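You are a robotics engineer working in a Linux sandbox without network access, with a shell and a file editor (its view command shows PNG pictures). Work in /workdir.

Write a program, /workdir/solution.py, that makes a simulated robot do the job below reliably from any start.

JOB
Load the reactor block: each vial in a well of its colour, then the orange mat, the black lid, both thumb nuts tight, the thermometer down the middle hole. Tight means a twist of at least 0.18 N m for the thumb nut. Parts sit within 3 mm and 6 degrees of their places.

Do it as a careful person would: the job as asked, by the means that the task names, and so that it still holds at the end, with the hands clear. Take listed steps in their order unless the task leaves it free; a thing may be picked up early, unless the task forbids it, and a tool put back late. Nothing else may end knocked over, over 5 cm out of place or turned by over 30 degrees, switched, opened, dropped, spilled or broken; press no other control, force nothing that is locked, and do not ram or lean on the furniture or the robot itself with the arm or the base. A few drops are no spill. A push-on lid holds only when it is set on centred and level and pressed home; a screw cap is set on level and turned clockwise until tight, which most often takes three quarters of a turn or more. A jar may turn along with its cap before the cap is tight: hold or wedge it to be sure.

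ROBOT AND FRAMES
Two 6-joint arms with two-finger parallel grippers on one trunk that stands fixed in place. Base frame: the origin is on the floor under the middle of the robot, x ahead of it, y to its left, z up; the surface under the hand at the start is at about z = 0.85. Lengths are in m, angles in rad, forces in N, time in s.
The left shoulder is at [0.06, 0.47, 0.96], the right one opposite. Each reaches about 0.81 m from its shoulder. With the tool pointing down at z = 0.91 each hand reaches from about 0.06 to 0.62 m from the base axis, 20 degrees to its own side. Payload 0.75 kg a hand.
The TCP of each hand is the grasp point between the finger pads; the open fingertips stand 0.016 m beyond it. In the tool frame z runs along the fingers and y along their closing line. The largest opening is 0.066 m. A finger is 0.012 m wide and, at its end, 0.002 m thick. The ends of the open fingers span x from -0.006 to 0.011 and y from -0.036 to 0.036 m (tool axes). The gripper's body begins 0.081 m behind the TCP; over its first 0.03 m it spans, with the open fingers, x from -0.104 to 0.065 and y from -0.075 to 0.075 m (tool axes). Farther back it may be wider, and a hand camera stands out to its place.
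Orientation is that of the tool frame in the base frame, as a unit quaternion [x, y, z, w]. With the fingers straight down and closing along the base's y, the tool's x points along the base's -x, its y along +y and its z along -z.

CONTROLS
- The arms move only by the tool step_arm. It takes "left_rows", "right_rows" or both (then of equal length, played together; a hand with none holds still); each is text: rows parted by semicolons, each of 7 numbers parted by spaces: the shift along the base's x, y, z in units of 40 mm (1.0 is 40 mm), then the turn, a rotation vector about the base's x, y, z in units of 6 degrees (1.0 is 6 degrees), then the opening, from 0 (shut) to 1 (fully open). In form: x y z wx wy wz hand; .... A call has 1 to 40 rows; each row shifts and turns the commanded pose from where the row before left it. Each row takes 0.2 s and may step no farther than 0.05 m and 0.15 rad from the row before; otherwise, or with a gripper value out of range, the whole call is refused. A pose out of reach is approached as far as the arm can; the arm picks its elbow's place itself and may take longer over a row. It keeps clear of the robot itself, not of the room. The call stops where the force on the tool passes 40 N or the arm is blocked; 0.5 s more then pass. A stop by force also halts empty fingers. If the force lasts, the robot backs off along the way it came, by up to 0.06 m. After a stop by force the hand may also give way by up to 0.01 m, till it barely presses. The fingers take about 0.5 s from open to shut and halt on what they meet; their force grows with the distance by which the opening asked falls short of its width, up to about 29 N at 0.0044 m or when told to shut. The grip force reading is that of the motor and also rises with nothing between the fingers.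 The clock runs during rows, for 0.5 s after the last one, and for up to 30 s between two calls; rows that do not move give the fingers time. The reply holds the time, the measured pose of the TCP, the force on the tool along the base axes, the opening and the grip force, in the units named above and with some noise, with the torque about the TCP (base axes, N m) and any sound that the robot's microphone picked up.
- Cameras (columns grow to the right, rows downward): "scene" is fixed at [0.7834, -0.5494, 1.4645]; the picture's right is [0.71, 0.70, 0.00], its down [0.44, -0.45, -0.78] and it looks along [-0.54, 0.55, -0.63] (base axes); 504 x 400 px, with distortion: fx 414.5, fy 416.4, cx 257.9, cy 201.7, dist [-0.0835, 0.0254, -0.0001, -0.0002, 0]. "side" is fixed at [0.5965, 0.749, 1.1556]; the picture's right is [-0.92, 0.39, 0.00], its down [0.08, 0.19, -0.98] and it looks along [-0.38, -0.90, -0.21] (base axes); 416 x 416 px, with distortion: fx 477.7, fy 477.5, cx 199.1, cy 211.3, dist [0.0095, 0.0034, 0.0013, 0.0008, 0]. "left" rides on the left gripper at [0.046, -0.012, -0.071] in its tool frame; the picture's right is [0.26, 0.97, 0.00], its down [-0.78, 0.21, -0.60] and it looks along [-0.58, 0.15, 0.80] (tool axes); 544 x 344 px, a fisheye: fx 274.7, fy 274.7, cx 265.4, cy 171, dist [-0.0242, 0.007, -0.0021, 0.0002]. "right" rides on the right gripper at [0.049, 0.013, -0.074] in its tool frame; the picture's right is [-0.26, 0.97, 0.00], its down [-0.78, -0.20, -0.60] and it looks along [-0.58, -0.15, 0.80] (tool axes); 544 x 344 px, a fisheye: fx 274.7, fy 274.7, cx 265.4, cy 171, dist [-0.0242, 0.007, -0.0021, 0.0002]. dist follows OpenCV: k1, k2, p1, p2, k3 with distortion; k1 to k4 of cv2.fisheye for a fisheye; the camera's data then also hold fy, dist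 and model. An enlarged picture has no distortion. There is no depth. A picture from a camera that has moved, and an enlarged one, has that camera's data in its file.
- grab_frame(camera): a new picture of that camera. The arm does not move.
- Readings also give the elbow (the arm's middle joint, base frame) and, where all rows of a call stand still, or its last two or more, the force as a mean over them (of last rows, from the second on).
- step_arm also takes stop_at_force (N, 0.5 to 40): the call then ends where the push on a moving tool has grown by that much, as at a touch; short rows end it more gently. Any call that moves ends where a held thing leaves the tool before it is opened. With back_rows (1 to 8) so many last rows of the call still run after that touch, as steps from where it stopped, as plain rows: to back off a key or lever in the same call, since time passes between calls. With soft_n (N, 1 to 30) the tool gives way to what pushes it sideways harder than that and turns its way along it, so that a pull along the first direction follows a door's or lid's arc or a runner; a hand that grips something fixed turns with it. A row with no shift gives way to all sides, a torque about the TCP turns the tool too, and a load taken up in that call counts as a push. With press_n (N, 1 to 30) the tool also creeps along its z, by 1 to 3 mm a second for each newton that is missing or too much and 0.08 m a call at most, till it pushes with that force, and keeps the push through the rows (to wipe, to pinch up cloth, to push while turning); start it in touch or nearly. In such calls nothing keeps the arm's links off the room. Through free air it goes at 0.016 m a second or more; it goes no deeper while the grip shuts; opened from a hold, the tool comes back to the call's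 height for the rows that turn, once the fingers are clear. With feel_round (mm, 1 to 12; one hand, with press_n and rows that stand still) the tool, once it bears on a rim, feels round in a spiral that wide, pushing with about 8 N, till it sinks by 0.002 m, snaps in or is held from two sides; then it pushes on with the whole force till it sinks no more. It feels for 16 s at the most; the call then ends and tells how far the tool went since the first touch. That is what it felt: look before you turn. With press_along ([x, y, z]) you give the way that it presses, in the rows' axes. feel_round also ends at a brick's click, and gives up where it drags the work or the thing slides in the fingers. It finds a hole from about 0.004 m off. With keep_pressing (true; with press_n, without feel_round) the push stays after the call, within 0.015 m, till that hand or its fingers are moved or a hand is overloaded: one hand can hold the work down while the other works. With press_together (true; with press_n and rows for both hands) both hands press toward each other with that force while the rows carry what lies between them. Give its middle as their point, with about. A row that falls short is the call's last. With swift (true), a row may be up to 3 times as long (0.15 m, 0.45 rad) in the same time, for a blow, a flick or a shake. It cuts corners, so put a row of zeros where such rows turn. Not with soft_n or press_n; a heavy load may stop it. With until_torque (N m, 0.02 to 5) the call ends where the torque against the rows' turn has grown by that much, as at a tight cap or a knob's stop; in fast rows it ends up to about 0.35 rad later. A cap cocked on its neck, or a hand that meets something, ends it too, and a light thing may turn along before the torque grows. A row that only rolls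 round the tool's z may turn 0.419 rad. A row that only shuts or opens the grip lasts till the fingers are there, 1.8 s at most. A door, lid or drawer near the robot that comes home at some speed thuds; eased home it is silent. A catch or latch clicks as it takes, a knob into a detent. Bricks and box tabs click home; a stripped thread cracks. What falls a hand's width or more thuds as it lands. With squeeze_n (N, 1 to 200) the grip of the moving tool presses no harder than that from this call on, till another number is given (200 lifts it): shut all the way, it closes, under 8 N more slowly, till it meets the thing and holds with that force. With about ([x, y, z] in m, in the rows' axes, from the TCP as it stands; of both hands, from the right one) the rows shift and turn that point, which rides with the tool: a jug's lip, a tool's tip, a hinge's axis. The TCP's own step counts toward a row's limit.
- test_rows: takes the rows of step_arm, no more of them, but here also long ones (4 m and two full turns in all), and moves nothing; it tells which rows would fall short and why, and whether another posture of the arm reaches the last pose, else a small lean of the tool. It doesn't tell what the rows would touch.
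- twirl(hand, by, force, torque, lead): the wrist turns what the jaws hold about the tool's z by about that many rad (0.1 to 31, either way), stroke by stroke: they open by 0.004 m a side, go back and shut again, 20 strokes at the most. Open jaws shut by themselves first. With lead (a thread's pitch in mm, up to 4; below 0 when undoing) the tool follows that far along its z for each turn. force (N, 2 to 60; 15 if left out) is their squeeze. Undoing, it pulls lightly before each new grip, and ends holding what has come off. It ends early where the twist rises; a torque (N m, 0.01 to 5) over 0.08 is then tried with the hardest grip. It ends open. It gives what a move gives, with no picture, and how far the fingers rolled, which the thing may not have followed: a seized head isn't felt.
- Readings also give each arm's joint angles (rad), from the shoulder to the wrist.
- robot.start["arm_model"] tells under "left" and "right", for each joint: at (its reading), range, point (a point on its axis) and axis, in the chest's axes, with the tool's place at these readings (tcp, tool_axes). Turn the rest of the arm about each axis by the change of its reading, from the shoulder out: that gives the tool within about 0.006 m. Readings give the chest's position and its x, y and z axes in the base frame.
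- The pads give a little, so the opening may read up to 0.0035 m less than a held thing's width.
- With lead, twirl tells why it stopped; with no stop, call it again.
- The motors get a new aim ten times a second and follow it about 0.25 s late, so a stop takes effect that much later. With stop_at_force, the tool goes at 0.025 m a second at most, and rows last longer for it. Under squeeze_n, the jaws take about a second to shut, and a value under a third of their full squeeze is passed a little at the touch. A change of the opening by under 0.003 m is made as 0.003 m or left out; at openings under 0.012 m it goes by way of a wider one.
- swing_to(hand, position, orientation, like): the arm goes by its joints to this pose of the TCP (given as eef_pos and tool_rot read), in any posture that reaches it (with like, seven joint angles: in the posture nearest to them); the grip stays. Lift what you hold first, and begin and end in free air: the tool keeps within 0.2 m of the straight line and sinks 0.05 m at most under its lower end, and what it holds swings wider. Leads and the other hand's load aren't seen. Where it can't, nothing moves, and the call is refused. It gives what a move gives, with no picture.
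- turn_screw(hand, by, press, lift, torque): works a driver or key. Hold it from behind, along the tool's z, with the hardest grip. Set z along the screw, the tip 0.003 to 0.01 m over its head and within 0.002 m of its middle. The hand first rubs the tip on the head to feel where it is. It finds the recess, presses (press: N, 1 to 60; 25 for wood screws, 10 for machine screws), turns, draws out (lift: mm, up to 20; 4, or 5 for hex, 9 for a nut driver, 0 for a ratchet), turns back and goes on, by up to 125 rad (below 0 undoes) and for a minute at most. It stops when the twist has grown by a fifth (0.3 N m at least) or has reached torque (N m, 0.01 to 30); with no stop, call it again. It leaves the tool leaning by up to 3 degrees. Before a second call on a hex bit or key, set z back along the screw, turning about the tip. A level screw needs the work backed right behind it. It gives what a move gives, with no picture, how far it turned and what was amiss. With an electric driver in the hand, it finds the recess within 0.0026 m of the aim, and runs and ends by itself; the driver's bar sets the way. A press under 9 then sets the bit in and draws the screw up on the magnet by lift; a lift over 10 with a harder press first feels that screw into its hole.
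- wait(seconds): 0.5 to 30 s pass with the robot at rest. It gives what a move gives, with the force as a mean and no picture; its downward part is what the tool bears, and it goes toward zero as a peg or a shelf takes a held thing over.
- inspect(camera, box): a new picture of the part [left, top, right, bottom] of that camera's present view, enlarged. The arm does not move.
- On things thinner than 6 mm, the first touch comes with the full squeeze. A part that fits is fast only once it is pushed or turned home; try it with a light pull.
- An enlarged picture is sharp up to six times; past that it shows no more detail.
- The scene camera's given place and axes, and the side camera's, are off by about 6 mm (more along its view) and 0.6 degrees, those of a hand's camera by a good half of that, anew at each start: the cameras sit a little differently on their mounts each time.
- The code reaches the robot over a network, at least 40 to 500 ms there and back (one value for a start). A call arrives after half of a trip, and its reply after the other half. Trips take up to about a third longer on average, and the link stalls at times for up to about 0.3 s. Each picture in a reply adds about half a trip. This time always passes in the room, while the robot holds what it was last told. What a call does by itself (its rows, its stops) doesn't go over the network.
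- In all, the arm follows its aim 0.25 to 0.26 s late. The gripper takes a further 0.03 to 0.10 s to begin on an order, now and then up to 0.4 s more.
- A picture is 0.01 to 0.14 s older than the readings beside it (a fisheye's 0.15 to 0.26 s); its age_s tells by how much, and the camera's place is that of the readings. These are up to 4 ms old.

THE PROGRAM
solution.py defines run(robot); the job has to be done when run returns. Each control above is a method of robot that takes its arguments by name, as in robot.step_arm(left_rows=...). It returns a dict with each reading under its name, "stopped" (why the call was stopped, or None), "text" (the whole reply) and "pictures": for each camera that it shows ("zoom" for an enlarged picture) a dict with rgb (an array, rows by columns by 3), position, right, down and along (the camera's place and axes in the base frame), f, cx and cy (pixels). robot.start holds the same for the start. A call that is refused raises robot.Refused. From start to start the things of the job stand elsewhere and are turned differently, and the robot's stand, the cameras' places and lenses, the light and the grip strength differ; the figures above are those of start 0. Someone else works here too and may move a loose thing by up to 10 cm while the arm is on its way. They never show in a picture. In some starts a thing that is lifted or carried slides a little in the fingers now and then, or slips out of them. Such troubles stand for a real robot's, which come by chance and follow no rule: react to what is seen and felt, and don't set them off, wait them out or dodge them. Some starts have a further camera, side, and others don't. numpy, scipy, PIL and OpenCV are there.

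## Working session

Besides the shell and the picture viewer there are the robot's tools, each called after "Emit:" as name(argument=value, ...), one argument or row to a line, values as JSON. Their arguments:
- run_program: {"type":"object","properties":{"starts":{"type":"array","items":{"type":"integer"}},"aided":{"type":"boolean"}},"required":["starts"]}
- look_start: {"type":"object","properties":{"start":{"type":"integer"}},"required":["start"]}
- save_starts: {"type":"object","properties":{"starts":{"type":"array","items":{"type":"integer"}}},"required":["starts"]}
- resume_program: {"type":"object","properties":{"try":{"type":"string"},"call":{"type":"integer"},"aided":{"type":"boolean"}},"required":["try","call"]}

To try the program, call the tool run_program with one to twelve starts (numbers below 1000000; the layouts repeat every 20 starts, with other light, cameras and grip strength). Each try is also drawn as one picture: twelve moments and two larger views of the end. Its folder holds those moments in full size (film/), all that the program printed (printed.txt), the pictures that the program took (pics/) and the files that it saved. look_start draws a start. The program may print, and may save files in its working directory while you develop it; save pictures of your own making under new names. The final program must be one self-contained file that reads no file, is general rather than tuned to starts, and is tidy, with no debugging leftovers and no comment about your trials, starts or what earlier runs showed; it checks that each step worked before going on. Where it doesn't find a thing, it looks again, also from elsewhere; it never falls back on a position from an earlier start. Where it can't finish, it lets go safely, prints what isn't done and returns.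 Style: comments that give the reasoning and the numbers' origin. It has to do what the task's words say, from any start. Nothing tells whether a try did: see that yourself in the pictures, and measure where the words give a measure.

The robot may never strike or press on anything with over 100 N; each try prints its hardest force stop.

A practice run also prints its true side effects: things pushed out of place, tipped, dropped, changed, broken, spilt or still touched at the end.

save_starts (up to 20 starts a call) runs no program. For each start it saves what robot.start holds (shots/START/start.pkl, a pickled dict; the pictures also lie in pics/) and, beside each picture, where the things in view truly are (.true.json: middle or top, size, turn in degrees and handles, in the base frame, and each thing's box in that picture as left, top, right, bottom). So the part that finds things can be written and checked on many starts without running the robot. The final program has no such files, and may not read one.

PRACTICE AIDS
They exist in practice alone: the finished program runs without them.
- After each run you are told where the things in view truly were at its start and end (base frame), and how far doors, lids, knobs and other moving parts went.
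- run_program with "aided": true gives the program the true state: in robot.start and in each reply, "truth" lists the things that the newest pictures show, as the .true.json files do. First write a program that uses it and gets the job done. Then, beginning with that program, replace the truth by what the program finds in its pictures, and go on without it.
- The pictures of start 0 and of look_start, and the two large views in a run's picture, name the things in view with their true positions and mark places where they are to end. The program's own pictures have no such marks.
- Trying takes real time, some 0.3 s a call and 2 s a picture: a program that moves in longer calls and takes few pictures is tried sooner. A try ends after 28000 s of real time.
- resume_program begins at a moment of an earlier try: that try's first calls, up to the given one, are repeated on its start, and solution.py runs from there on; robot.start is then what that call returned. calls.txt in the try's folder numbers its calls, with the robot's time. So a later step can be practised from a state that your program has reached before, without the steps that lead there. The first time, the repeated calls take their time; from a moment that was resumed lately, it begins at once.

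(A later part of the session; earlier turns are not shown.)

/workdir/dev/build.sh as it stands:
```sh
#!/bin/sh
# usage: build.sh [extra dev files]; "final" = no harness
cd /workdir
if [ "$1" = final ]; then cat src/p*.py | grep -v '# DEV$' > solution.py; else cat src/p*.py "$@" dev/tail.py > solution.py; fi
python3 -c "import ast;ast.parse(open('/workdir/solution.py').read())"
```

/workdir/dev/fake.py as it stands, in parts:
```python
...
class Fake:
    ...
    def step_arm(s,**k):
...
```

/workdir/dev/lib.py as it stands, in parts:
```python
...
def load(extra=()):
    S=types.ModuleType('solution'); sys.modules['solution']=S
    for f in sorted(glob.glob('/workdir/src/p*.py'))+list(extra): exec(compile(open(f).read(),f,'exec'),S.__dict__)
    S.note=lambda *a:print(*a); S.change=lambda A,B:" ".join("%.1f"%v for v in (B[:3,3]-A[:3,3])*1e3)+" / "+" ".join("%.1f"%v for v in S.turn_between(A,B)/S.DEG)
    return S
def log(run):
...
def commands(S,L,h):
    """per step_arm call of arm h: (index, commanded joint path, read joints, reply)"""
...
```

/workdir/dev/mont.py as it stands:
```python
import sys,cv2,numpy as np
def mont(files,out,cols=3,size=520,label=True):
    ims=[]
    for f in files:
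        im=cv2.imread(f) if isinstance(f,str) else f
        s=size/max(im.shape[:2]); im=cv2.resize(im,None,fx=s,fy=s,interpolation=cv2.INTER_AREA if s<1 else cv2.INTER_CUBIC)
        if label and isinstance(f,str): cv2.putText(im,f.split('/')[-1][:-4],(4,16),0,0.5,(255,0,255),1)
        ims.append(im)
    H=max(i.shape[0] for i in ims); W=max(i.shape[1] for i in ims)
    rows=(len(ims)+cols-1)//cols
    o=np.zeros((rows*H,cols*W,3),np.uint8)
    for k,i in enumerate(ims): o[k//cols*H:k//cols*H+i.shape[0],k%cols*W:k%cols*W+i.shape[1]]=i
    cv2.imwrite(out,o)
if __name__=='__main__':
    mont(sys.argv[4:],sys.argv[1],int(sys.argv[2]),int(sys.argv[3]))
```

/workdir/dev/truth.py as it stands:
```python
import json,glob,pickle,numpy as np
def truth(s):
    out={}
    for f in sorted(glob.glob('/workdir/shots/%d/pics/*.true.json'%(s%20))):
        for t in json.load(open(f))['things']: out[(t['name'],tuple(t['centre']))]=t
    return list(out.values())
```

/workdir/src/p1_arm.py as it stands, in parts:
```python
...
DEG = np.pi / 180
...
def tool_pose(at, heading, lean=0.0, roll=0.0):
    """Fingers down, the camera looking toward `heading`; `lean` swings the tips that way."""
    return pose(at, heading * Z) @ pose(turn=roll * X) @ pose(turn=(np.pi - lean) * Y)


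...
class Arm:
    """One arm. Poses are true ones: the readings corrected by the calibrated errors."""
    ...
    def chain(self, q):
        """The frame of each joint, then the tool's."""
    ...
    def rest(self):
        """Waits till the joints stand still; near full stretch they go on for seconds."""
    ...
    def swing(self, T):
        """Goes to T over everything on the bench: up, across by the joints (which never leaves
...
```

```bash
cd /workdir/dev; cat > d1.py <<'E'
from lib import *
S=load()
run=sys.argv[1]; tags=sys.argv[2].split(',')
L=log(run); h='right'; C=commands(S,L,h); M=dict((i,t) for t,i in pickle.load(open('/workdir/runs/%s/marks.pkl'%run,'rb')))
f=lambda v:' '.join('%5.1f'%x for x in v*1e3); J=[0,1,3,4,5,6]; sg=1
a=S.Arm(types.SimpleNamespace(start=L[0][2]),h)
def tau(q,r):
    F=a.chain(q); p=F[-1][:3,3]; w=np.array(r[h+'_wrist_force']); m=np.array(r[h+'_ft_torque'])
    return np.array([(T[:3,:3]@ax)@(m+np.cross(p-T[:3,3],w)) for T,ax in zip(F,S.AXES)])
first=True
for (i0,p0,q0,r0),(i,p,q,r) in zip(C,C[1:]):
    if i not in M: continue
    j=np.array(r[h+'_joint angles'])[J]*sg
    if first: c=p0[-1]; jj=np.array(r0[h+'_joint angles'])[J]*sg; P0=np.array(r0[h+'_eef_pos']); Pc=a.chain(c)[-1][:3,3]; first=False; print('c',c,'j',jj,'q0',q0,'j-c',f(jj-c),'tau',tau(q0,r0))
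    if M[i] in tags: print('%-3s'%M[i],'%4d'%r['time'],'cmd',f(p[-1]-c),'| j',' '.join('%3d'%round(x) for x in (j-jj)*1e3),'| dp',f(np.array(r[h+'_eef_pos'])-P0),'| tau',' '.join('%5.2f'%x for x in tau(q,r)))
E
python3 d1.py 012_start60 A,B1,B3; python3 d1.py 012_start43 A
```

```text
c [0.72 0.29 1.47 0.   1.38 0.12] j [0.72 0.3  1.46 0.   1.39 0.12] q0 [0.72 0.3  1.46 0.   1.39 0.12] j-c   3.1  10.9  -6.8   0.9  16.9  -5.0 tau [ 0.31  0.22 -0.5   0.26 -0.44  0.01]
A      3 cmd  -0.0   0.0  -0.0   0.0   1.0  -0.0 | j   0   0   0   0   0   0 | dp   0.0   0.0   0.0 | tau  0.05  0.21 -0.54  0.12 -0.48  0.05
A      4 cmd  -0.0   0.0  -0.0   0.0   2.0  -0.0 | j   0   0   0   0   0   0 | dp   0.0  -0.1   0.1 | tau  0.39  0.01 -0.62  0.27 -0.42  0.02
A      5 cmd  -0.0   0.0  -0.0   0.0   3.0  -0.0 | j   0   0   0   0   0   0 | dp   0.0  -0.1   0.1 | tau -0.01 -0.07 -0.63  0.12 -0.42  0.07
A      6 cmd  -0.0   0.0  -0.0   0.0   4.0  -0.0 | j   0   0   0   0   0   0 | dp   0.0  -0.1   0.1 | tau  0.37 -0.12 -0.83  0.23 -0.52  0.02
A      7 cmd  -0.0   0.0   0.0   0.0   5.0  -0.0 | j   0   0   0   0   0   0 | dp   0.0  -0.1   0.1 | tau  0.53 -0.39 -2.25  0.32 -1.38  0.05
A      8 cmd  -0.0  -0.0   0.0   0.0   6.0  -0.0 | j   0   0   2   0  -2   0 | dp   0.1  -0.1  -0.1 | tau  0.15 -0.99 -3.23  0.15 -1.73  0.00
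A      9 cmd  -0.0  -0.0   0.0   0.0   7.0  -0.0 | j   0   0   2   0  -2   0 | dp   0.1  -0.2  -0.2 | tau -0.29 -0.67 -2.95 -0.08 -1.66  0.00
A      9 cmd  -0.0  -0.0   0.0   0.0   8.0  -0.0 | j   0   0   2  -1   2   0 | dp  -0.3  -0.8  -0.2 | tau  0.34  0.47  0.01  0.27 -0.45  0.05
A     10 cmd  -0.0  -0.0   0.0   0.0   9.0  -0.0 | j   0   0   2  -1   2   0 | dp  -0.3  -0.8  -0.1 | tau -0.02 -0.36 -1.10  0.14 -0.82  0.04
A     11 cmd   0.0  -0.0   0.0   0.0  10.0   0.0 | j   0   0   2  -1   2   0 | dp  -0.3  -0.9  -0.1 | tau -0.11  0.00 -1.05  0.04 -0.93 -0.00
A     12 cmd   0.0  -0.0   0.0   0.0  11.0   0.0 | j   0   0   2  -1   2   0 | dp  -0.4  -0.9  -0.1 | tau  0.09  0.16 -0.72  0.16 -0.76  0.02
A     13 cmd   0.0  -0.0   0.0   0.0  12.0   0.0 | j   0  -1   2  -1   2   0 | dp  -0.4  -0.9  -0.1 | tau -0.41 -0.18 -0.91 -0.07 -0.76  0.02
A     14 cmd   0.0  -0.0   0.0   0.0  13.0   0.0 | j   0  -1   2  -1   2   0 | dp  -0.5  -1.0  -0.1 | tau  0.48 -0.54 -2.87  0.31 -1.89  0.03
A     15 cmd   0.0  -0.0   0.0   0.0  14.0   0.0 | j   0  -1   4  -3   2   0 | dp  -0.5  -1.1  -0.2 | tau -0.22 -0.45 -2.90  0.01 -1.97 -0.00
A     15 cmd   0.0  -0.0   0.0   0.0  15.0   0.0 | j   0  -1   4  -3   2   0 | dp  -0.6  -1.2  -0.2 | tau -0.32 -0.68 -2.75 -0.03 -1.73  0.03
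A     16 cmd   0.0  -0.0   0.0   0.0  16.0   0.0 | j   0  -1   4  -3   2   0 | dp  -0.7  -1.2  -0.3 | tau  0.15 -0.52 -2.89  0.14 -1.94  0.02
A     17 cmd   0.0  -0.0   0.0   0.0  15.0   0.0 | j   0  -1   4  -3   2   0 | dp  -0.8  -1.3  -0.3 | tau  0.12 -0.19 -2.41  0.14 -1.72 -0.00
A     18 cmd   0.0  -0.0   0.0   0.0  14.0   0.0 | j   0  -1   5  -3   2   0 | dp  -0.7  -1.3  -0.3 | tau -0.33 -0.40 -2.45 -0.08 -1.66 -0.03
A     19 cmd   0.0  -0.0   0.0   0.0  13.0   0.0 | j   0  -1   5  -3   2   0 | dp  -0.8  -1.3  -0.4 | tau -0.28 -0.28 -2.24 -0.03 -1.53  0.03
A     20 cmd   0.0  -0.0   0.0   0.0  12.0   0.0 | j   0  -1   5  -3   2   0 | dp  -0.9  -1.4  -0.4 | tau -0.45  0.26 -0.86 -0.11 -0.85 -0.00
A     21 cmd   0.0  -0.0   0.0   0.0  11.0   0.0 | j   0  -1   5  -3   3   0 | dp  -1.0  -1.5  -0.3 | tau -0.47  1.13  1.71 -0.10  0.51  0.05
A     22 cmd   0.0  -0.0   0.0   0.0  10.0   0.0 | j   0  -1   5  -3   3   0 | dp  -1.0  -1.5  -0.2 | tau  0.12  0.15  0.02  0.15 -0.05  0.04
A     23 cmd  -0.0  -0.0   0.0   0.0   9.0  -0.0 | j   0  -1   5  -3   3   0 | dp  -1.0  -1.5  -0.2 | tau  0.53 -0.05 -0.15  0.36 -0.10  0.01
A     23 cmd  -0.0  -0.0   0.0   0.0   8.0  -0.0 | j   0  -1   5  -3   3   0 | dp  -1.0  -1.5  -0.1 | tau -0.08 -0.09 -0.05  0.03  0.01 -0.01
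A     24 cmd  -0.0  -0.0   0.0   0.0   7.0  -0.0 | j   0  -1   5  -3   3   0 | dp  -0.9  -1.5  -0.1 | tau  0.04  0.90  2.00  0.09  0.93  0.02
A     25 cmd  -0.0  -0.0   0.0   0.0   6.0  -0.0 | j   0  -1   4  -3   3   0 | dp  -0.9  -1.5   0.0 | tau -0.17  1.07  2.08 -0.01  0.90  0.02
A     26 cmd  -0.0   0.0   0.0   0.0   5.0  -0.0 | j   0  -1   4  -3   3   0 | dp  -0.8  -1.4   0.1 | tau -0.13  0.98  2.18  0.02  1.02  0.03
A     27 cmd  -0.0   0.0  -0.0   0.0   4.0  -0.0 | j   0  -1   4  -3   3   0 | dp  -0.7  -1.4   0.2 | tau  0.06  1.13  2.52  0.04  1.16 -0.01
A     28 cmd  -0.0   0.0  -0.0   0.0   3.0  -0.0 | j   0  -1   4  -3   2   0 | dp  -0.7  -1.4   0.4 | tau  0.18  0.19 -0.41 -0.05 -0.19 -0.05
A     29 cmd  -0.0   0.0  -0.0   0.0   2.0  -0.0 | j   0  -1   4  -3   0   0 | dp  -0.4  -1.1   0.4 | tau -0.12  0.18 -0.12 -0.15  0.00  0.00
A     29 cmd  -0.0   0.0  -0.0   0.0   1.0  -0.0 | j   0  -1   4  -3   0   0 | dp  -0.3  -1.1   0.4 | tau  0.26 -0.14 -0.02  0.01  0.25  0.02
A     30 cmd   0.0   0.0  -0.0   0.0   0.0   0.0 | j   0  -1   4  -3   0   0 | dp  -0.3  -1.1   0.5 | tau  0.08  0.65  1.61 -0.06  0.79 -0.02
B1    32 cmd  -0.0   0.0   0.0  -1.4   1.8  -0.0 | j  -2  -1   4  -1   2   1 | dp  -0.8  -1.3   0.6 | tau  0.03  0.56  0.31  0.07  0.13 -0.01
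B3    33 cmd   0.0   0.0   0.0  -1.4   1.8   0.0 | j  -2  -3   4   4  -2   1 | dp  -0.5   0.2   0.5 | tau  0.35 -0.60 -2.22  0.31 -1.17  0.03
B1    35 cmd   0.0   0.0   0.0   1.3  -0.4   0.0 | j  -2  -3   4   4   0   1 | dp  -0.9  -0.3   0.5 | tau -0.22  0.49  0.81  0.00  0.55 -0.01
B3    37 cmd   0.0  -0.0   0.0   1.3  -0.4   0.0 | j  -2  -3   4   4   3   1 | dp  -1.3  -0.5   0.4 | tau -0.17  0.65  1.93  0.02  1.34  0.00
B1    38 cmd   0.0   0.0   0.0   1.0   0.1   0.0 | j  -2  -3   2   4   3   1 | dp  -1.2  -0.5   0.5 | tau -0.17  0.99  2.53  0.03  1.33  0.01
B3    40 cmd   0.0   0.0   0.0   1.0   0.1   0.0 | j  -2  -3   2   0  -4   1 | dp   0.5  -0.4   0.7 | tau -0.08 -0.76 -2.48  0.10 -1.31  0.02
B1    41 cmd   0.0   0.0   0.0  -0.8  -0.2   0.0 | j  -2  -3   4  -1   0   0 | dp  -0.2  -1.2   0.6 | tau  0.10  0.27  0.31  0.19  0.30  0.02
B3    43 cmd   0.0   0.0  -0.0  -0.8  -0.2   0.0 | j  -2  -3   4   6   3  -2 | dp  -1.3  -0.7   0.6 | tau  0.27  1.31  3.00  0.20  1.58 -0.02
B1    44 cmd   0.0   0.0  -0.0  -1.2  -1.0   0.0 | j  -2  -3   2   2   3   3 | dp  -0.9  -1.5   0.7 | tau  0.05  0.75  0.99  0.13  0.59  0.00
B3    46 cmd   0.0   0.0   0.0  -1.2  -1.0   0.0 | j  -2  -3   2   0   0   3 | dp  -0.2  -0.9   0.8 | tau -0.38  0.09 -0.17 -0.06  0.01  0.04
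B1    47 cmd   0.0  -0.0   0.0  -0.1   1.9   0.0 | j  -2  -3   2   2   2   0 | dp  -0.6  -1.1   0.8 | tau -0.34 -0.31 -0.83  0.01 -0.24  0.04
B3    49 cmd  -0.0  -0.0   0.0  -0.1   1.9   0.0 | j  -2  -3   2   0   3   0 | dp  -0.6  -1.4   0.7 | tau -0.08  0.03 -0.11  0.03  0.08  0.01
B1    50 cmd   0.0  -0.0   0.0   0.2  -0.9   0.0 | j  -2  -3   4   6  -5   0 | dp   0.1   0.4   0.8 | tau -0.02 -0.85 -2.76  0.09 -1.46  0.04
B3    52 cmd   0.0  -0.0   0.0   0.2  -0.9   0.0 | j  -2  -3   4   2   0   1 | dp  -0.6  -0.9   0.7 | tau  0.06 -0.56 -1.73  0.12 -0.81  0.00
B1    53 cmd   0.0  -0.0   0.0   0.1  -1.5   0.0 | j  -2  -3   4   0   0   1 | dp  -0.3  -1.1   0.7 | tau -0.21 -0.24 -1.00 -0.01 -0.45  0.00
B3    55 cmd  -0.0   0.0  -0.0   0.1  -1.5   0.0 | j  -2  -3   5   0  -4   1 | dp   0.2  -0.9   0.4 | tau -0.03 -0.23 -1.55  0.12 -0.89 -0.00
c [ 0.72  0.64  0.88 -0.    1.6   0.13] j [0.72 0.66 0.88 0.   1.61 0.12] q0 [0.72 0.66 0.88 0.   1.61 0.12] j-c  -2.7  12.4  -4.4   3.7  14.8  -3.6 tau [-0.34  0.77  0.96 -0.05  0.43 -0.03]
A      4 cmd   0.0  -0.0   0.0  -0.0   1.0   0.0 | j   2   0  -2   0   0   0 | dp   0.0   0.1   0.1 | tau  0.65  1.28  2.24  0.30  1.39 -0.03
A      5 cmd   0.0  -0.0   0.0  -0.0   2.0   0.0 | j   2   0  -2   0   0   0 | dp   0.0   0.1   0.2 | tau -0.00  0.92  2.17  0.07  1.54 -0.00
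A      7 cmd   0.0  -0.0   0.0  -0.0   3.0   0.0 | j   2   0  -2   0   0   0 | dp   0.0   0.1   0.3 | tau -0.21 -0.66 -1.49 -0.05 -1.16 -0.01
A      8 cmd   0.0  -0.0   0.0  -0.0   4.0   0.0 | j   2   0   0   0   0   0 | dp   0.0   0.1   0.2 | tau  0.75 -0.35 -1.21  0.34 -1.02 -0.05
A      9 cmd   0.0  -0.0   0.0  -0.0   5.0   0.0 | j   2   0  -2  -1   6   0 | dp  -0.7  -0.6   0.1 | tau -0.28  1.55  3.38 -0.02  2.41 -0.02
A     10 cmd   0.0  -0.0   0.0  -0.0   6.0   0.0 | j   2   0  -4  -1  11   0 | dp  -1.1  -1.0   0.5 | tau  0.25  1.06  1.70  0.21  1.16 -0.03
A     11 cmd   0.0  -0.0   0.0  -0.0   7.0   0.0 | j   2   0  -4  -1  11   0 | dp  -1.0  -0.9   0.5 | tau  0.58  0.05  0.71  0.30  0.78 -0.02
A     12 cmd   0.0  -0.0   0.0  -0.0   8.0   0.0 | j   2   0  -4  -1   9   0 | dp  -1.0  -0.9   0.5 | tau  0.34  0.01  0.44  0.20  0.52 -0.03
A     13 cmd   0.0  -0.0   0.0  -0.0   9.0   0.0 | j   2   0  -4  -1   9   0 | dp  -0.9  -0.9   0.5 | tau  0.36  0.48  0.81  0.23  0.63 -0.00
A     14 cmd   0.0  -0.0   0.0  -0.0  10.0   0.0 | j   2   2  -4  -1  11   0 | dp  -0.9  -0.9   0.6 | tau  0.06  1.97  3.09  0.12  1.86 -0.01
A     15 cmd   0.0  -0.0   0.0  -0.0  11.0   0.0 | j   2   2  -4  -1  11   0 | dp  -0.8  -0.8   0.8 | tau  0.25  1.52  2.72  0.18  1.76 -0.00
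A     16 cmd   0.0  -0.0   0.0  -0.0  12.0   0.0 | j   2   2 -14  -3  21   0 | dp  -1.1  -1.5   3.5 | tau  0.55  2.48  5.12  0.32  3.66 -0.04
A     17 cmd   0.0  -0.0   0.0  -0.0  13.0   0.0 | j   2   2 -14  -3  21   0 | dp  -1.0  -1.4   3.6 | tau -0.19  2.29  4.57  0.02  3.22 -0.00
A     18 cmd   0.0  -0.0   0.0  -0.0  14.0   0.0 | j   2   2 -16  -3  21   0 | dp  -1.0  -1.3   3.7 | tau -0.46  1.55  3.32 -0.11  2.45 -0.02
A     19 cmd   0.0  -0.0   0.0  -0.0  15.0   0.0 | j   2   2 -16  -3  21   0 | dp  -0.9  -1.3   3.7 | tau  0.06  1.15  2.87  0.11  2.25 -0.01
A     20 cmd   0.0  -0.0   0.0  -0.0  16.0   0.0 | j   0   2 -16   0  25   0 | dp  -1.5  -1.3   3.8 | tau -0.15  1.68  3.56 -0.14  2.53  0.05
A     21 cmd   0.0  -0.0   0.0  -0.0  15.0   0.0 | j   0   4 -18   0  25   0 | dp  -1.4  -1.3   3.8 | tau  0.02  1.49  3.21 -0.07  2.28  0.07
A     22 cmd   0.0  -0.0   0.0  -0.0  14.0   0.0 | j   0   4 -18   0  25   0 | dp  -1.4  -1.3   3.8 | tau -0.27  1.49  3.58 -0.21  2.74  0.00
A     23 cmd   0.0  -0.0   0.0  -0.0  13.0   0.0 | j   0   4 -18   0  25   0 | dp  -1.3  -1.3   3.8 | tau -0.38  0.53  1.36 -0.25  1.02  0.00
A     24 cmd   0.0  -0.0   0.0  -0.0  12.0   0.0 | j   0   4 -18   0  25   0 | dp  -1.3  -1.3   3.8 | tau  0.19  0.25  1.24 -0.00  1.06  0.05
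A     25 cmd   0.0  -0.0   0.0  -0.0  11.0   0.0 | j   0   4 -18   0  25   0 | dp  -1.3  -1.3   3.7 | tau -0.02 -1.47 -1.10 -0.11 -0.17  0.01
A     26 cmd   0.0  -0.0   0.0  -0.0  10.0   0.0 | j   0   4  -9   0  14   0 | dp  -0.8  -0.7   1.5 | tau -0.23 -2.17 -4.00 -0.03 -2.72 -0.01
A     27 cmd   0.0  -0.0   0.0  -0.0   9.0   0.0 | j   0   2  -9   0  14   0 | dp  -0.8  -0.7   1.4 | tau  0.11 -1.31 -2.39  0.07 -1.58  0.01
A     28 cmd   0.0  -0.0   0.0  -0.0   8.0   0.0 | j   0   4  -9   0  16   0 | dp  -1.0  -0.8   1.4 | tau -0.12  2.17  4.04  0.03  2.73  0.02
A     29 cmd   0.0  -0.0   0.0  -0.0   7.0   0.0 | j   0   4 -11   0  16   0 | dp  -1.0  -0.8   1.6 | tau  0.37  2.30  3.79  0.18  2.41  0.03
A     30 cmd   0.0  -0.0   0.0  -0.0   6.0   0.0 | j   0   4 -11   0  16   0 | dp  -0.9  -0.7   1.8 | tau -0.22  2.19  3.49 -0.09  2.18 -0.04
A     31 cmd   0.0  -0.0   0.0  -0.0   5.0   0.0 | j   0   4 -13   0  18   0 | dp  -0.7  -0.8   2.2 | tau -0.03  2.31  4.65  0.02  3.27  0.02
A     32 cmd   0.0  -0.0   0.0  -0.0   4.0   0.0 | j   0   4 -14   0  18   0 | dp  -0.6  -0.7   2.3 | tau -0.51  2.41  4.59 -0.17  3.18 -0.00
A     33 cmd   0.0  -0.0   0.0  -0.0   3.0   0.0 | j   0   4 -14   0  16   0 | dp  -0.4  -0.5   2.4 | tau -0.14  1.16  1.84 -0.03  1.34 -0.01
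A     34 cmd   0.0  -0.0   0.0  -0.0   2.0   0.0 | j   0   4 -14   0  14   0 | dp  -0.1  -0.3   2.2 | tau  0.14 -0.61 -1.05  0.07 -0.57  0.04
A     35 cmd   0.0  -0.0   0.0  -0.0   1.0   0.0 | j   0   4 -14   0  14   0 | dp  -0.1  -0.3   2.2 | tau -0.30 -0.01  0.64 -0.07  0.74  0.01
A     36 cmd   0.0   0.0  -0.0  -0.0   0.0  -0.0 | j   0   4 -14   0  14   0 | dp  -0.1  -0.2   2.1 | tau -0.08  0.44  0.76 -0.01  0.58  0.00
```

```bash
cd /workdir/dev; cat > d2.py <<'E'
from lib import *
S=load()
for run in ('012_start60','012_start43','012_start48'):
    L=log(run); h='right'; C=commands(S,L,h); M=dict((i,t) for t,i in pickle.load(open('/workdir/runs/%s/marks.pkl'%run,'rb')))
    a=S.Arm(types.SimpleNamespace(start=L[0][2]),h); J=[0,1,3,4,5,6]; D={}
    for i,p,q,r in C:
        if i in M:
            e=np.array(r[h+'_eef_pos'])-a.chain(p[-1])[-1][:3,3]; c,s=np.cos(p[-1][0]),np.sin(p[-1][0])
            D.setdefault(M[i],[]).append(np.r_[e[0]*c+e[1]*s,-e[0]*s+e[1]*c,e[2],np.array(r[h+'_joint angles'])[J]-p[-1]]*1e3)
    print(run)
    f=lambda v:' '.join('%5.1f'%x for x in v)
    for t,v in D.items():
        v=np.array(v); print('%-3s'%t,'mean',f(v.mean(0)[:3]),'|',f(v.mean(0)[3:]),' std',f(v.std(0)[:3]),'|',f(v.std(0)[3:]))
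    for v in D['G']: print('   G',f(v[:3]),'|',f(v[3:]))
E
python3 d2.py
```

```text
012_start60
A   mean  -0.8   0.6  -3.1 |   3.1  10.3  -3.7  -1.1  10.4  -5.0  std   0.9   0.2   0.2 |   0.0   0.5   1.7   1.3   4.1   0.0
B1  mean  -2.4   0.8  -2.4 |   1.1   8.2  -3.6   3.0  17.5  -4.2  std   0.5   0.3   0.1 |   0.0   0.7   1.0   1.9   2.2   0.9
B3  mean  -2.2   0.8  -2.5 |   1.1   7.9  -3.5   3.0  16.7  -4.3  std   0.6   0.6   0.1 |   0.0   0.0   1.1   2.6   2.8   1.3
C   mean  -2.7   0.2  -3.3 |   0.7   5.7   2.8   1.3  10.4  -3.6  std   0.6   0.3   0.4 |   0.8   1.4   2.7   1.4   2.1   0.8
C2  mean  -3.6  -0.8  -3.0 |  -1.3   2.8   6.7  -0.6   9.1  -6.6  std   0.5   0.5   0.5 |   1.5   0.7   0.8   1.7   2.1   2.2
D+  mean  -3.8  -1.6   3.2 |  -3.6 -12.1   7.1   1.2  10.0 -11.0  std   0.3   0.3   0.5 |   0.4   1.2   0.0   0.9   1.4   1.2
D-  mean  -4.1  -1.8  -5.2 |  -3.9   6.4   7.6   1.7  11.5 -10.8  std   0.3   0.3   0.7 |   0.0   1.7   0.9   1.0   0.9   2.2
F   mean  -4.5  -1.9  -3.7 |  -4.2   3.4   8.1   1.2  12.6  -7.8  std   0.7   0.3   1.4 |   0.9   2.6   3.1   0.7   1.7   2.5
G   mean  -2.7  -0.5   4.6 |  -2.5  -9.5  -1.3   2.8  14.8  -4.9  std   0.5   0.5   0.4 |   1.3   1.9   2.7   1.0   2.2   2.7
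   G  -2.7  -0.3   5.2 |  -1.5  -9.4  -3.4   1.8  17.7  -3.0
   G  -3.5  -0.3   3.9 |  -3.2 -11.1   3.2   5.0  13.3  -4.6
   G  -3.1  -0.5   4.3 |  -2.9 -11.5   0.6   1.6  11.6  -6.8
   G  -2.6  -0.6   4.7 |  -2.5  -9.9  -2.4   2.7  14.4  -6.8
   G  -2.9  -0.8   4.5 |  -4.1  -9.8   0.4   3.8  14.2  -9.7
   G  -2.9  -1.4   4.6 |  -4.4 -10.4  -0.1   2.2  13.1  -5.3
   G  -1.8   0.4   4.5 |  -0.3  -4.9  -6.0   2.5  18.2  -0.6
   G  -2.5  -0.4   5.2 |  -1.5  -9.1  -3.1   2.9  16.2  -2.5
012_start43
A   mean  -1.4  -0.4  -3.4 |  -1.7  14.8 -14.8   3.1  21.6  -3.6  std   0.5   0.1   1.4 |   1.0   1.7   5.9   1.0   5.6   0.0
B1  mean  -2.2   0.7  -4.3 |  -2.7  16.4 -13.9   9.8  25.5  -3.6  std   0.8   0.4   0.9 |   0.0   0.0   3.9   1.7   5.3   0.0
B3  mean  -2.0   0.4  -4.4 |  -2.7  16.4 -13.7   9.0  24.0  -3.8  std   0.7   0.4   1.3 |   0.0   0.0   4.5   2.2   2.3   0.7
C   mean  -2.3  -0.6  -5.3 |  -3.2  14.6  -7.4   6.1  20.1  -7.2  std   0.6   0.6   0.9 |   1.0   0.6   3.2   1.0   3.4   2.3
C2  mean  -1.8  -0.3  -4.0 |  -3.1  13.0  -9.6   7.4  19.6 -11.4  std   0.5   0.4   1.6 |   0.8   0.9   6.6   1.6   5.5   1.0
D+  mean  -0.6  -0.4   1.7 |  -2.7   8.9 -21.4   6.5  23.5 -10.6  std   0.2   0.5   1.0 |   1.4   2.7   2.2   0.0   1.7   0.0
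D-  mean   0.1  -0.8 -11.2 |  -4.2  32.6 -20.9   6.0  22.2 -10.1  std   0.4   0.6   0.6 |   0.9   1.9   1.7   1.8   2.2   0.9
F   mean  -1.3  -1.0  -8.6 |  -3.3  23.9 -13.3   4.6  20.6  -8.6  std   0.9   0.5   1.8 |   1.5   3.9   6.2   1.1   4.1   1.8
G   mean  -1.1   0.7   1.3 |  -2.4   6.2 -15.0  10.9  20.0  -7.9  std   0.5   0.7   1.8 |   1.4   2.1   8.5   2.3   5.7   2.1
   G  -1.0   0.2   2.3 |  -3.4   6.1 -18.9  13.6  20.6 -10.6
   G  -1.0  -0.4   1.2 |  -3.0   9.4 -20.3   9.8  25.3  -8.2
   G  -0.5   0.3   3.8 |  -4.8   7.0 -24.9  13.5  25.5  -8.4
   G  -1.7   0.2  -2.5 |  -3.3   3.6   1.1  10.5   7.3  -9.4
   G  -2.0   0.9  -0.4 |  -1.9   3.7  -3.2  13.6  15.1  -9.3
   G  -0.6   1.4   2.0 |  -0.2   7.1 -18.7   8.0  22.1  -4.9
   G  -0.8   1.4   1.4 |  -1.1   8.5 -20.5   7.4  22.1  -4.2
   G  -1.3   1.7   2.5 |  -1.3   4.3 -14.6  10.8  22.1  -8.0
012_start48
A   mean  -0.6  -0.2  -5.7 |   0.5  58.8 -96.6   0.5  61.9  -1.4  std   0.5   0.1   4.9 |   0.0  12.3  32.5   0.0  18.6   0.0
B1  mean  -1.0   0.6  -7.9 |  -1.0  65.4 -102.3   5.7  67.1  -5.2  std   0.9   0.4   5.1 |   0.9   7.5  25.1   1.7  15.9   1.0
B3  mean  -1.1   0.2  -8.8 |  -1.2  68.1 -103.0   3.6  68.3  -4.7  std   0.5   0.5   4.6 |   0.7  10.6  33.0   1.7  19.3   1.6
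C   mean  -1.0   0.2  -8.7 |  -1.1  55.2 -79.5   2.7  53.7  -3.6  std   0.4   0.2   5.6 |   0.8   8.3  30.4   0.6  16.4   1.3
C2  mean  -0.9   0.7  -8.7 |   0.5  53.8 -77.9   3.5  52.3  -4.8  std   0.6   0.4   6.2 |   0.0  12.6  38.8   1.2  19.7   1.7
D+  mean  -1.7   0.4  -1.4 |   0.5  31.1 -56.3   1.3  42.8  -4.4  std   0.6   0.2   2.8 |   0.0   9.2  26.9   0.0  13.4   0.0
D-  mean  -1.1   0.3 -11.9 |   0.5  50.4 -59.3   1.3  43.0  -4.4  std   0.8   0.1   3.6 |   0.0   8.7  16.2   0.0   5.9   0.0
F   mean  -1.6   0.4  -9.4 |  -0.8  40.6 -47.6   4.1  38.4  -4.8  std   0.7   0.5   4.7 |   1.1  18.3  34.7   0.7  17.1   1.9
G   mean  -2.4   2.2  -1.3 |   2.7  10.4 -16.8   4.3  23.0  -2.6  std   0.5   0.6   3.4 |   1.7   9.5  20.8   1.7  11.0   2.5
   G  -2.9   1.8  -8.9 |   1.9  11.9   7.9   5.4  11.3  -2.5
   G  -1.8   1.4  -0.0 |   0.2  -0.8   1.5   5.6   8.9  -5.0
   G  -1.6   1.3   1.7 |   0.4  23.7 -54.1   7.2  40.1  -7.2
   G  -2.8   2.0  -1.2 |   1.9  10.3 -19.2   4.3  25.9  -0.2
   G  -2.6   2.8   3.0 |   4.3  -4.6  -2.4   4.4  13.7  -1.1
   G  -2.1   2.8  -0.5 |   4.0  20.8 -42.9   2.8  36.7  -2.7
   G  -2.6   2.3  -3.2 |   4.1  17.3 -22.7   3.2  28.7  -3.0
   G  -3.0   3.2  -1.7 |   4.9   4.1  -2.8   1.5  18.8   1.1
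```

```bash
cd /workdir/dev; python3 d1.py 012_start48 A,B1,B3 | cut -c1-140; python3 - <<'E'
from lib import *
L=log('012_start48'); print(L[5][2]['text']); print(L[5][1])
E
```

```text
c [ 0.73  0.91  0.38 -0.    1.83  0.13] j [ 0.73  0.96  0.33 -0.    1.87  0.13] q0 [ 0.73  0.96  0.33 -0.    1.87  0.13] j-c   0.5  48.1 -42
A     10 cmd  -0.0  -0.0   0.0   0.0   1.0  -0.0 | j   0  -2   0   0   0   0 | dp   0.0   0.0   0.2 | tau  0.12 -0.14 -1.87  0.07 -2.98 -0.0
A     11 cmd  -0.0  -0.0   0.0   0.0   2.0  -0.0 | j   0  -2   0   0   0   0 | dp   0.1  -0.1   0.3 | tau  0.17  0.45 -1.55  0.08 -2.90 -0.0
A     12 cmd  -0.0  -0.0   0.0   0.0   3.0  -0.0 | j   0  -2   0   0   0   0 | dp   0.1  -0.1   0.5 | tau  0.05  0.22 -1.62  0.04 -2.83 -0.0
A     13 cmd  -0.0  -0.0   0.0   0.0   4.0  -0.0 | j   0  -2   0   0   0   0 | dp   0.1  -0.1   0.7 | tau -0.10  0.20 -1.56 -0.01 -2.74  0.0
A     14 cmd  -0.0  -0.0   0.0   0.0   5.0  -0.0 | j   0   3 -50   0  29   0 | dp  -0.2  -0.4  12.4 | tau  0.18  0.32  1.38  0.13  2.15 -0.0
A     15 cmd  -0.0  -0.0   0.0   0.0   6.0  -0.0 | j   0   5 -57   0  36   0 | dp  -0.7  -0.6  13.5 | tau  0.31 -0.29  1.06  0.11  2.09  0.0
A     16 cmd  -0.0  -0.0   0.0   0.0   7.0  -0.0 | j   0   3 -29   0  19   0 | dp  -0.6  -0.5   6.1 | tau -0.03  0.03 -1.28  0.06 -2.16 -0.0
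A     17 cmd  -0.0  -0.0   0.0   0.0   8.0  -0.0 | j   0   5 -22   0  15   0 | dp  -0.5  -0.4   3.5 | tau -0.02  0.80 -0.19  0.04 -0.99 -0.0
A     18 cmd  -0.0  -0.0   0.0   0.0   9.0  -0.0 | j   0   3 -22   0  15   0 | dp  -0.5  -0.4   3.6 | tau  0.19  0.79 -0.33  0.11 -1.24 -0.0
A     19 cmd  -0.0  -0.0   0.0   0.0  10.0  -0.0 | j   0  -4   0   0   5   0 | dp  -0.8  -0.9   0.8 | tau -0.16 -0.37 -2.28 -0.03 -3.37 -0.0
A     20 cmd  -0.0  -0.0   0.0   0.0  11.0  -0.0 | j   0   0  -5   0   7   0 | dp  -0.7  -0.8   0.7 | tau  0.05  1.43 -0.07  0.05 -1.35 -0.0
A     21 cmd  -0.0  -0.0   0.0   0.0  12.0  -0.0 | j   0   5 -59   0  42   0 | dp  -1.1  -1.0  13.2 | tau -0.15 -0.50  0.66 -0.03  1.59 -0.0
A     22 cmd  -0.0  -0.0   0.1   0.0  13.0  -0.0 | j   0   5 -59   0  42   0 | dp  -1.1  -1.0  13.1 | tau -0.44 -0.97  0.24 -0.13  1.27 -0.0
A     23 cmd  -0.0  -0.0   0.1   0.0  14.0  -0.0 | j   0   5 -59   0  42   0 | dp  -1.3  -1.2  13.7 | tau -0.02  0.11  1.19  0.05  1.95  0.0
A     24 cmd  -0.0  -0.0   0.1   0.0  15.0  -0.0 | j   0   8 -64   0  43   0 | dp  -0.9  -0.9  13.3 | tau -0.55 -1.13 -0.85 -0.13 -0.46 -0.0
A     25 cmd  -0.0  -0.0   0.1   0.0  16.0  -0.0 | j   0   8 -64   0  42   0 | dp  -0.9  -0.9  13.0 | tau  0.36 -0.72 -0.54  0.14 -0.29 -0.0
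A     27 cmd  -0.0  -0.0   0.1   0.0  15.0  -0.0 | j   0   8 -62   0  42   0 | dp  -0.9  -0.9  12.8 | tau -0.09 -1.39 -0.88  0.03 -0.31  0.0
A     28 cmd  -0.0  -0.0   0.1   0.0  14.0  -0.0 | j   0   8 -62   0  42   0 | dp  -1.0  -1.2  12.7 | tau -0.18 -0.84 -0.64 -0.01 -0.35 -0.0
A     29 cmd  -0.0  -0.0   0.1   0.0  13.0  -0.0 | j   0   8 -62   0  42   0 | dp  -1.1  -1.2  12.5 | tau  0.20 -0.86 -0.55  0.10 -0.18 -0.0
A     30 cmd  -0.0  -0.0   0.0   0.0  12.0  -0.0 | j   0   8 -61   0  42   0 | dp  -1.1  -1.2  12.4 | tau  0.64 -1.10 -0.54  0.23  0.04 -0.0
A     31 cmd  -0.0  -0.0   0.0   0.0  11.0  -0.0 | j   0   8 -61   0  42   0 | dp  -1.0  -1.2  12.2 | tau  0.27 -1.08 -0.58  0.11 -0.04 -0.0
A     32 cmd  -0.0  -0.0   0.0   0.0  10.0  -0.0 | j   0   8 -61   0  42   0 | dp  -1.0  -1.0  12.1 | tau  0.23 -1.08 -0.66  0.15 -0.21 -0.0
A     33 cmd  -0.0  -0.0   0.0   0.0   9.0  -0.0 | j   0   7 -57   0  42   0 | dp  -1.3  -1.2  12.2 | tau  0.83  1.13  1.68  0.31  1.92 -0.0
A     34 cmd  -0.0  -0.0   0.0   0.0   8.0  -0.0 | j   0   7 -57   0  42   0 | dp  -1.2  -1.1  12.3 | tau -0.07  0.43  1.18  0.01  1.71 -0.0
A     35 cmd  -0.0  -0.0   0.0   0.0   7.0  -0.0 | j   0  17 -80   0  52   0 | dp  -1.1  -1.0  12.2 | tau  0.56 -0.50  0.64  0.23  1.61 -0.0
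A     36 cmd  -0.0  -0.0   0.0   0.0   6.0  -0.0 | j   0  21 -90   0  57   0 | dp  -0.8  -1.1  13.2 | tau -0.33 -0.50  0.44 -0.09  1.25  0.0
A     37 cmd  -0.0  -0.0   0.0   0.0   5.0  -0.0 | j   0  36 -103   0  54   0 | dp   0.6   0.3   8.2 | tau -0.32  0.44  0.04 -0.06 -0.32  0.
A     38 cmd  -0.0  -0.0   0.0   0.0   4.0  -0.0 | j   0  36 -99   0  54   0 | dp   0.3   0.1   7.4 | tau   nan   nan   nan   nan   nan   na
A     39 cmd  -0.0  -0.0   0.0   0.0   3.0  -0.0 | j   0  36 -99   0  54   0 | dp   0.3   0.1   7.4 | tau   nan   nan   nan   nan   nan   na
A     40 cmd  -0.0  -0.0   0.0   0.0   2.0  -0.0 | j   0  36 -97   0  54   0 | dp   0.3   0.1   7.3 | tau  0.18  0.39 -0.07  0.11 -0.52 -0.0
A     41 cmd  -0.0  -0.0   0.0   0.0   1.0  -0.0 | j   0  35 -97   0  52   0 | dp   0.4   0.2   7.3 | tau   nan   nan   nan   nan   nan   na
A     42 cmd   0.0  -0.0   0.0  -0.0  -0.0   0.0 | j   0  24 -92   0  52   0 | dp   0.1  -0.2  11.5 | tau  0.33 -0.06  0.58  0.15  1.11 -0.0
B1    43 cmd  -0.0  -0.0   0.0  -1.4   1.8  -0.0 | j   0  35 -92   5  54  -3 | dp  -0.8   0.3   6.3 | tau  0.44  0.39  0.66  0.22  0.84 -0.0
B3    45 cmd   0.0  -0.0   0.0  -1.4   1.8   0.0 | j   0  19 -50   3  28  -5 | dp  -0.3   0.6   3.6 | tau -0.21  0.73 -0.57 -0.01 -1.64 -0.0
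B1    46 cmd   0.0  -0.0   0.0   1.3  -0.4   0.0 | j   0  10 -24   8  12  -5 | dp  -1.0   1.2   0.7 | tau  0.24  2.71  1.45  0.17  0.12 -0.0
B3    49 cmd   0.0  -0.0   0.0   1.3  -0.4  -0.0 | j  -2  31 -90   3  54  -1 | dp  -0.7   0.1   7.4 | tau  0.40  0.22  0.15  0.15  0.09 -0.0
B1    50 cmd   0.0   0.0  -0.0   1.0   0.2  -0.0 | j  -2  12 -66   8  38  -5 | dp  -1.0   0.7  12.2 | tau  0.30 -0.22  1.02  0.19  1.99 -0.0
B3    52 cmd  -0.0   0.0  -0.0   1.0   0.2  -0.0 | j  -2  31 -71   5  36  -3 | dp   0.4   0.9   2.7 | tau  0.52  1.99  0.04  0.24 -1.71 -0.0
B1    54 cmd  -0.0  -0.0   0.0  -0.8  -0.2  -0.0 | j  -2  12 -19   3   7  -3 | dp   0.7   0.6  -2.3 | tau -0.63 -0.08 -2.35 -0.12 -3.91 -0.0
B3    56 cmd  -0.0   0.0  -0.0  -0.8  -0.2  -0.0 | j  -2  29 -99   0  57  -5 | dp   0.0  -0.7  10.9 | tau  0.26 -0.82  0.21  0.17  1.11 -0.0
B1    57 cmd  -0.0   0.0  -0.0  -1.2  -0.9  -0.0 | j  -2  15 -59   6  22  -3 | dp   1.5   2.0   7.4 | tau  0.02  0.16 -0.73  0.07 -1.52 -0.0
B3    59 cmd  -0.0   0.0  -0.0  -1.2  -0.9  -0.0 | j  -2   5  -5   3   0  -3 | dp   0.2   0.4  -1.9 | tau -0.31  2.47  0.95 -0.06 -0.54 -0.0
B1    60 cmd  -0.0   0.0  -0.0  -0.1   1.9  -0.0 | j  -2  17 -55   5  29  -3 | dp   0.0   0.6   5.1 | tau  0.48  1.28  1.06  0.21  0.67 -0.0
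B3    63 cmd  -0.0   0.0  -0.0  -0.1   1.9  -0.0 | j  -2   5 -15   3  10  -5 | dp  -0.3  -0.2   1.6 | tau -0.12  2.15  1.45  0.04  0.58 -0.0
B1    64 cmd  -0.0   0.0  -0.0   0.2  -0.9  -0.0 | j  -2  15 -76   3  45  -5 | dp  -0.6   0.1  12.8 | tau -0.04  0.16  1.00  0.05  1.64  0.0
B3    66 cmd  -0.0   0.0  -0.0   0.2  -0.9  -0.0 | j  -2  12 -62   1  31  -1 | dp   0.7   0.1  10.9 | tau -0.21  0.14  1.08 -0.02  1.74 -0.0
B1    67 cmd  -0.0   0.0  -0.0   0.1  -1.5  -0.0 | j  -2  22 -87   3  47  -3 | dp   0.0   0.0  10.9 | tau  0.20 -0.52  0.68  0.12  1.66 -0.0
B3    69 cmd  -0.0   0.0  -0.0   0.1  -1.5  -0.0 | j  -2  28 -92   6  47  -3 | dp   0.1   1.3  10.3 | tau  0.06 -0.55 -0.23  0.06  0.11  0.0
time: 7.6
left_eef_pos: [0.2706, 0.1018, 1.0722]
left_tool_rot: [0.002, 1.0, 0.007, -0.003]
left_wrist_force: [-1.3, 1.8, -1.6]
left_mean force: [-0.81, 1.89, -1.45]
left_ft_torque: [-0.12, -0.02, -0.02]
left_gripper_width: 0.066
left_grip_force: 0.1
left_joint angles: [1.052, 0.241, 0.0, 1.215, -0.002, 1.702, 1.047]
left_elbow: [0.1239, 0.358, 1.2369]
right_eef_pos: [0.4827, -0.0949, 0.9648]
right_tool_rot: [-0.295, 0.955, -0.005, -0.008]
right_wrist_force: [14.5, 12.9, 0.6]
right_mean force: [14.94, 13.17, 0.65]
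right_ft_torque: [-0.07, 0.18, 0.03]
right_gripper_width: 0.066
right_grip_force: 0.1
right_joint angles: [0.726, 0.962, 0.0, 0.332, -0.003, 1.866, 0.127]
right_elbow: [0.269, -0.2839, 1.0829]
right joints allow a turn about the tool's z of: [2.793, -3.142]
chest position: [0.0001, -0.0001, 0.9601]
chest axes: [[1.0, 0.0, 0.0], [0.0, 1.0, 0.0], [0.0, 0.0, 1.0]]
{'right_rows': '0.00000 0.00000 0.00000 0.00000 0.00000 0.00000 1.00000'}
```

```bash
cd /workdir; cat > dev/e9.py <<'E'
def run(robot):
    a=Arm(robot,'right'); T={t['name']:t for t in robot.start['truth']}
    mode={-0.184:0,-0.171:1,-0.164:2}[T['reactor block']['centre'][1]]
    a.swing(tool_pose([.06+.545,-.47,1.0],0)); a.rest(); M=[]
    def go(tag,*rows):
        robot.step_arm(right_rows=';'.join(' '.join('%.6f'%v for v in [*(np.array(r[:3])/40),*(np.array(r[3:])*1e-3/(6*DEG)),1]) for r in rows)); M.append((tag,len(robot.log)-1))
    O=[0]*6
    for k in range(6): go('0',O)
    if mode==0:
        for s in (-1,1,-1):
            for k in range(30): go('x',[s*.1,0,0,0,0,0])
    if mode==1:
        for s in (-1,1,-1):
            for k in range(30): go('ry',[0,0,0,0,s,0])
    if mode==2:
        for k in range(15): go('back',[-10,0,0,0,0,0],O,[10,0,0,0,0,0],O,O)
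        for k in range(15): go('backr',[0,0,0,0,-50,0],O,[0,0,0,0,50,0],O,O)
        for k in range(15): go('side',[0,5,0,0,0,0],O,[0,-5,0,0,0,0],O,O)
        for k in range(25): go('y',[0,.3,0,0,0,0])
    _pickle.dump(M,open('marks.pkl','wb')); print(a.q.round(2))
E
dev/build.sh dev/e9.py
```

```text
(no output)
```

Emit:
run_program(
  starts=[60,43,48],
  aided=true,
)

```text
start 60: the program ran to its end; ended at 89 s after 100 calls; force stops 0; side effects: none; picture: runs/013_start60/film.png
truly, at the start (base frame, m): reactor block middle [0.391, -0.184, 0.891], turned -84.0 degrees; red vial middle [0.433, -0.032, 0.872], turned 105.0 degrees; yellow vial middle [0.329, 0.196, 0.872], turned 158.0 degrees; green vial middle [0.268, -0.027, 0.872], turned -74.0 degrees; blue vial middle [0.259, 0.208, 0.872], turned 115.0 degrees; purple vial middle [0.349, -0.034, 0.872], turned -95.0 degrees; blue vial middle [0.301, 0.055, 0.876], turned 138.0 degrees; purple vial middle [0.247, 0.04, 0.872], turned 89.0 degrees; red vial middle [0.283, 0.161, 0.872], turned -157.0 degrees; yellow vial middle [0.258, 0.119, 0.872], turned 40.0 degrees; green vial middle [0.477, 0.232, 0.872], turned 76.0 degrees; seal mat middle [0.504, -0.164, 0.862], turned -85.0 degrees; reactor lid middle [0.275, -0.179, 0.865], turned -80.0 degrees; thermometer middle [0.469, 0.097, 0.904], turned -90.0 degrees; thumb nut middle [0.354, 0.098, 0.876], turned -144.0 degrees; thumb nut middle [0.356, 0.148, 0.858], turned 16.0 degrees
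truly, at the end (base frame, m): reactor block middle [0.391, -0.184, 0.891], turned -84.0 degrees; red vial middle [0.433, -0.032, 0.872], turned 105.0 degrees; yellow vial middle [0.329, 0.196, 0.872], turned 158.0 degrees; green vial middle [0.268, -0.027, 0.872], turned -74.0 degrees; blue vial middle [0.259, 0.208, 0.872], turned 115.0 degrees; purple vial middle [0.349, -0.034, 0.872], turned -95.0 degrees; blue vial middle [0.301, 0.055, 0.876], turned 138.0 degrees; purple vial middle [0.247, 0.04, 0.872], turned 89.0 degrees; red vial middle [0.283, 0.161, 0.872], turned -157.0 degrees; yellow vial middle [0.258, 0.119, 0.872], turned 40.0 degrees; green vial middle [0.477, 0.232, 0.872], turned 76.0 degrees; seal mat middle [0.504, -0.164, 0.862], turned -85.0 degrees; reactor lid middle [0.275, -0.179, 0.865], turned -80.0 degrees; thermometer middle [0.469, 0.097, 0.904], turned -90.0 degrees; thumb nut middle [0.354, 0.098, 0.876], turned -144.0 degrees; thumb nut middle [0.356, 0.148, 0.858], turned 16.0 degrees
[-0.01  0.8   0.55  0.01  1.8   0.  ]

start 43: the program ran to its end; ended at 104 s after 100 calls; force stops 0; side effects: none; picture: runs/013_start43/film.png
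truly, at the start (base frame, m): reactor block middle [0.378, -0.171, 0.891], turned -90.0 degrees; red vial middle [0.479, 0.148, 0.872], turned 160.0 degrees; yellow vial middle [0.379, 0.237, 0.872], turned 109.0 degrees; green vial middle [0.412, -0.034, 0.872], turned -28.0 degrees; blue vial middle [0.259, 0.048, 0.872], turned 127.0 degrees; purple vial middle [0.391, 0.193, 0.872], turned 156.0 degrees; blue vial middle [0.427, 0.055, 0.876], turned 163.0 degrees; purple vial middle [0.353, -0.042, 0.872], turned -80.0 degrees; red vial middle [0.468, -0.041, 0.872], turned 171.0 degrees; yellow vial middle [0.386, 0.154, 0.872], turned 3.0 degrees; green vial middle [0.441, 0.146, 0.872], turned -24.0 degrees; seal mat middle [0.473, -0.173, 0.862], turned -96.0 degrees; reactor lid middle [0.278, -0.155, 0.865], turned -92.0 degrees; thermometer middle [0.469, 0.097, 0.904], turned -90.0 degrees; thumb nut middle [0.269, 0.151, 0.858], turned 95.0 degrees; thumb nut middle [0.325, 0.158, 0.858], turned -33.0 degrees
truly, at the end (base frame, m): reactor block middle [0.378, -0.171, 0.891], turned -90.0 degrees; red vial middle [0.479, 0.148, 0.872], turned 160.0 degrees; yellow vial middle [0.379, 0.237, 0.872], turned 109.0 degrees; green vial middle [0.412, -0.034, 0.872], turned -28.0 degrees; blue vial middle [0.259, 0.048, 0.872], turned 127.0 degrees; purple vial middle [0.391, 0.193, 0.872], turned 156.0 degrees; blue vial middle [0.427, 0.055, 0.876], turned 163.0 degrees; purple vial middle [0.353, -0.042, 0.872], turned -80.0 degrees; red vial middle [0.468, -0.041, 0.872], turned 171.0 degrees; yellow vial middle [0.386, 0.154, 0.872], turned 3.0 degrees; green vial middle [0.441, 0.146, 0.872], turned -24.0 degrees; seal mat middle [0.473,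 -0.173, 0.862], turned -96.0 degrees; reactor lid middle [0.278, -0.155, 0.865], turned -92.0 degrees; thermometer middle [0.469, 0.097, 0.904], turned -90.0 degrees; thumb nut middle [0.269, 0.151, 0.858], turned 95.0 degrees; thumb nut middle [0.325, 0.158, 0.858], turned -33.0 degrees
[-0.    0.8   0.53  0.    1.82 -0.  ]

start 48: the program ran to its end; ended at 118 s after 78 calls; force stops 0; side effects: none; picture: runs/013_start48/film.png
truly, at the start (base frame, m): reactor block middle [0.382, -0.164, 0.891], turned -89.0 degrees; red vial middle [0.36, 0.156, 0.872], turned 152.0 degrees; yellow vial middle [0.441, -0.079, 0.872], turned 128.0 degrees; green vial middle [0.412, 0.173, 0.872], turned 83.0 degrees; blue vial middle [0.302, 0.148, 0.872], turned 173.0 degrees; purple vial middle [0.419, 0.241, 0.872], turned -124.0 degrees; blue vial middle [0.248, 0.022, 0.872], turned 122.0 degrees; purple vial middle [0.246, -0.027, 0.872], turned -73.0 degrees; red vial middle [0.419, -0.034, 0.872], turned 23.0 degrees; yellow vial middle [0.324, 0.214, 0.872], turned 28.0 degrees; green vial middle [0.458, 0.187, 0.872], turned -121.0 degrees; seal mat middle [0.496, -0.228, 0.862], turned -90.0 degrees; reactor lid middle [0.265, -0.16, 0.865], turned -95.0 degrees; thermometer middle [0.469, 0.097, 0.904], turned -90.0 degrees; thumb nut middle [0.297, -0.042, 0.858], turned -26.0 degrees; thumb nut middle [0.372, 0.057, 0.876], turned -132.0 degrees
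truly, at the end (base frame, m): reactor block middle [0.382, -0.164, 0.891], turned -89.0 degrees; red vial middle [0.36, 0.156, 0.872], turned 152.0 degrees; yellow vial middle [0.441, -0.079, 0.872], turned 128.0 degrees; green vial middle [0.412, 0.173, 0.872], turned 83.0 degrees; blue vial middle [0.302, 0.148, 0.872], turned 173.0 degrees; purple vial middle [0.419, 0.241, 0.872], turned -124.0 degrees; blue vial middle [0.248, 0.022, 0.872], turned 122.0 degrees; purple vial middle [0.246, -0.027, 0.872], turned -73.0 degrees; red vial middle [0.419, -0.034, 0.872], turned 23.0 degrees; yellow vial middle [0.324, 0.214, 0.872], turned 28.0 degrees; green vial middle [0.458, 0.187, 0.872], turned -121.0 degrees; seal mat middle [0.496, -0.228, 0.862], turned -90.0 degrees; reactor lid middle [0.265, -0.16, 0.865], turned -95.0 degrees; thermometer middle [0.469, 0.097, 0.904], turned -90.0 degrees; thumb nut middle [0.297, -0.042, 0.858], turned -26.0 degrees; thumb nut middle [0.372, 0.057, 0.876], turned -132.0 degrees
[-0.01  0.8   0.55  0.01  1.81 -0.  ]
```

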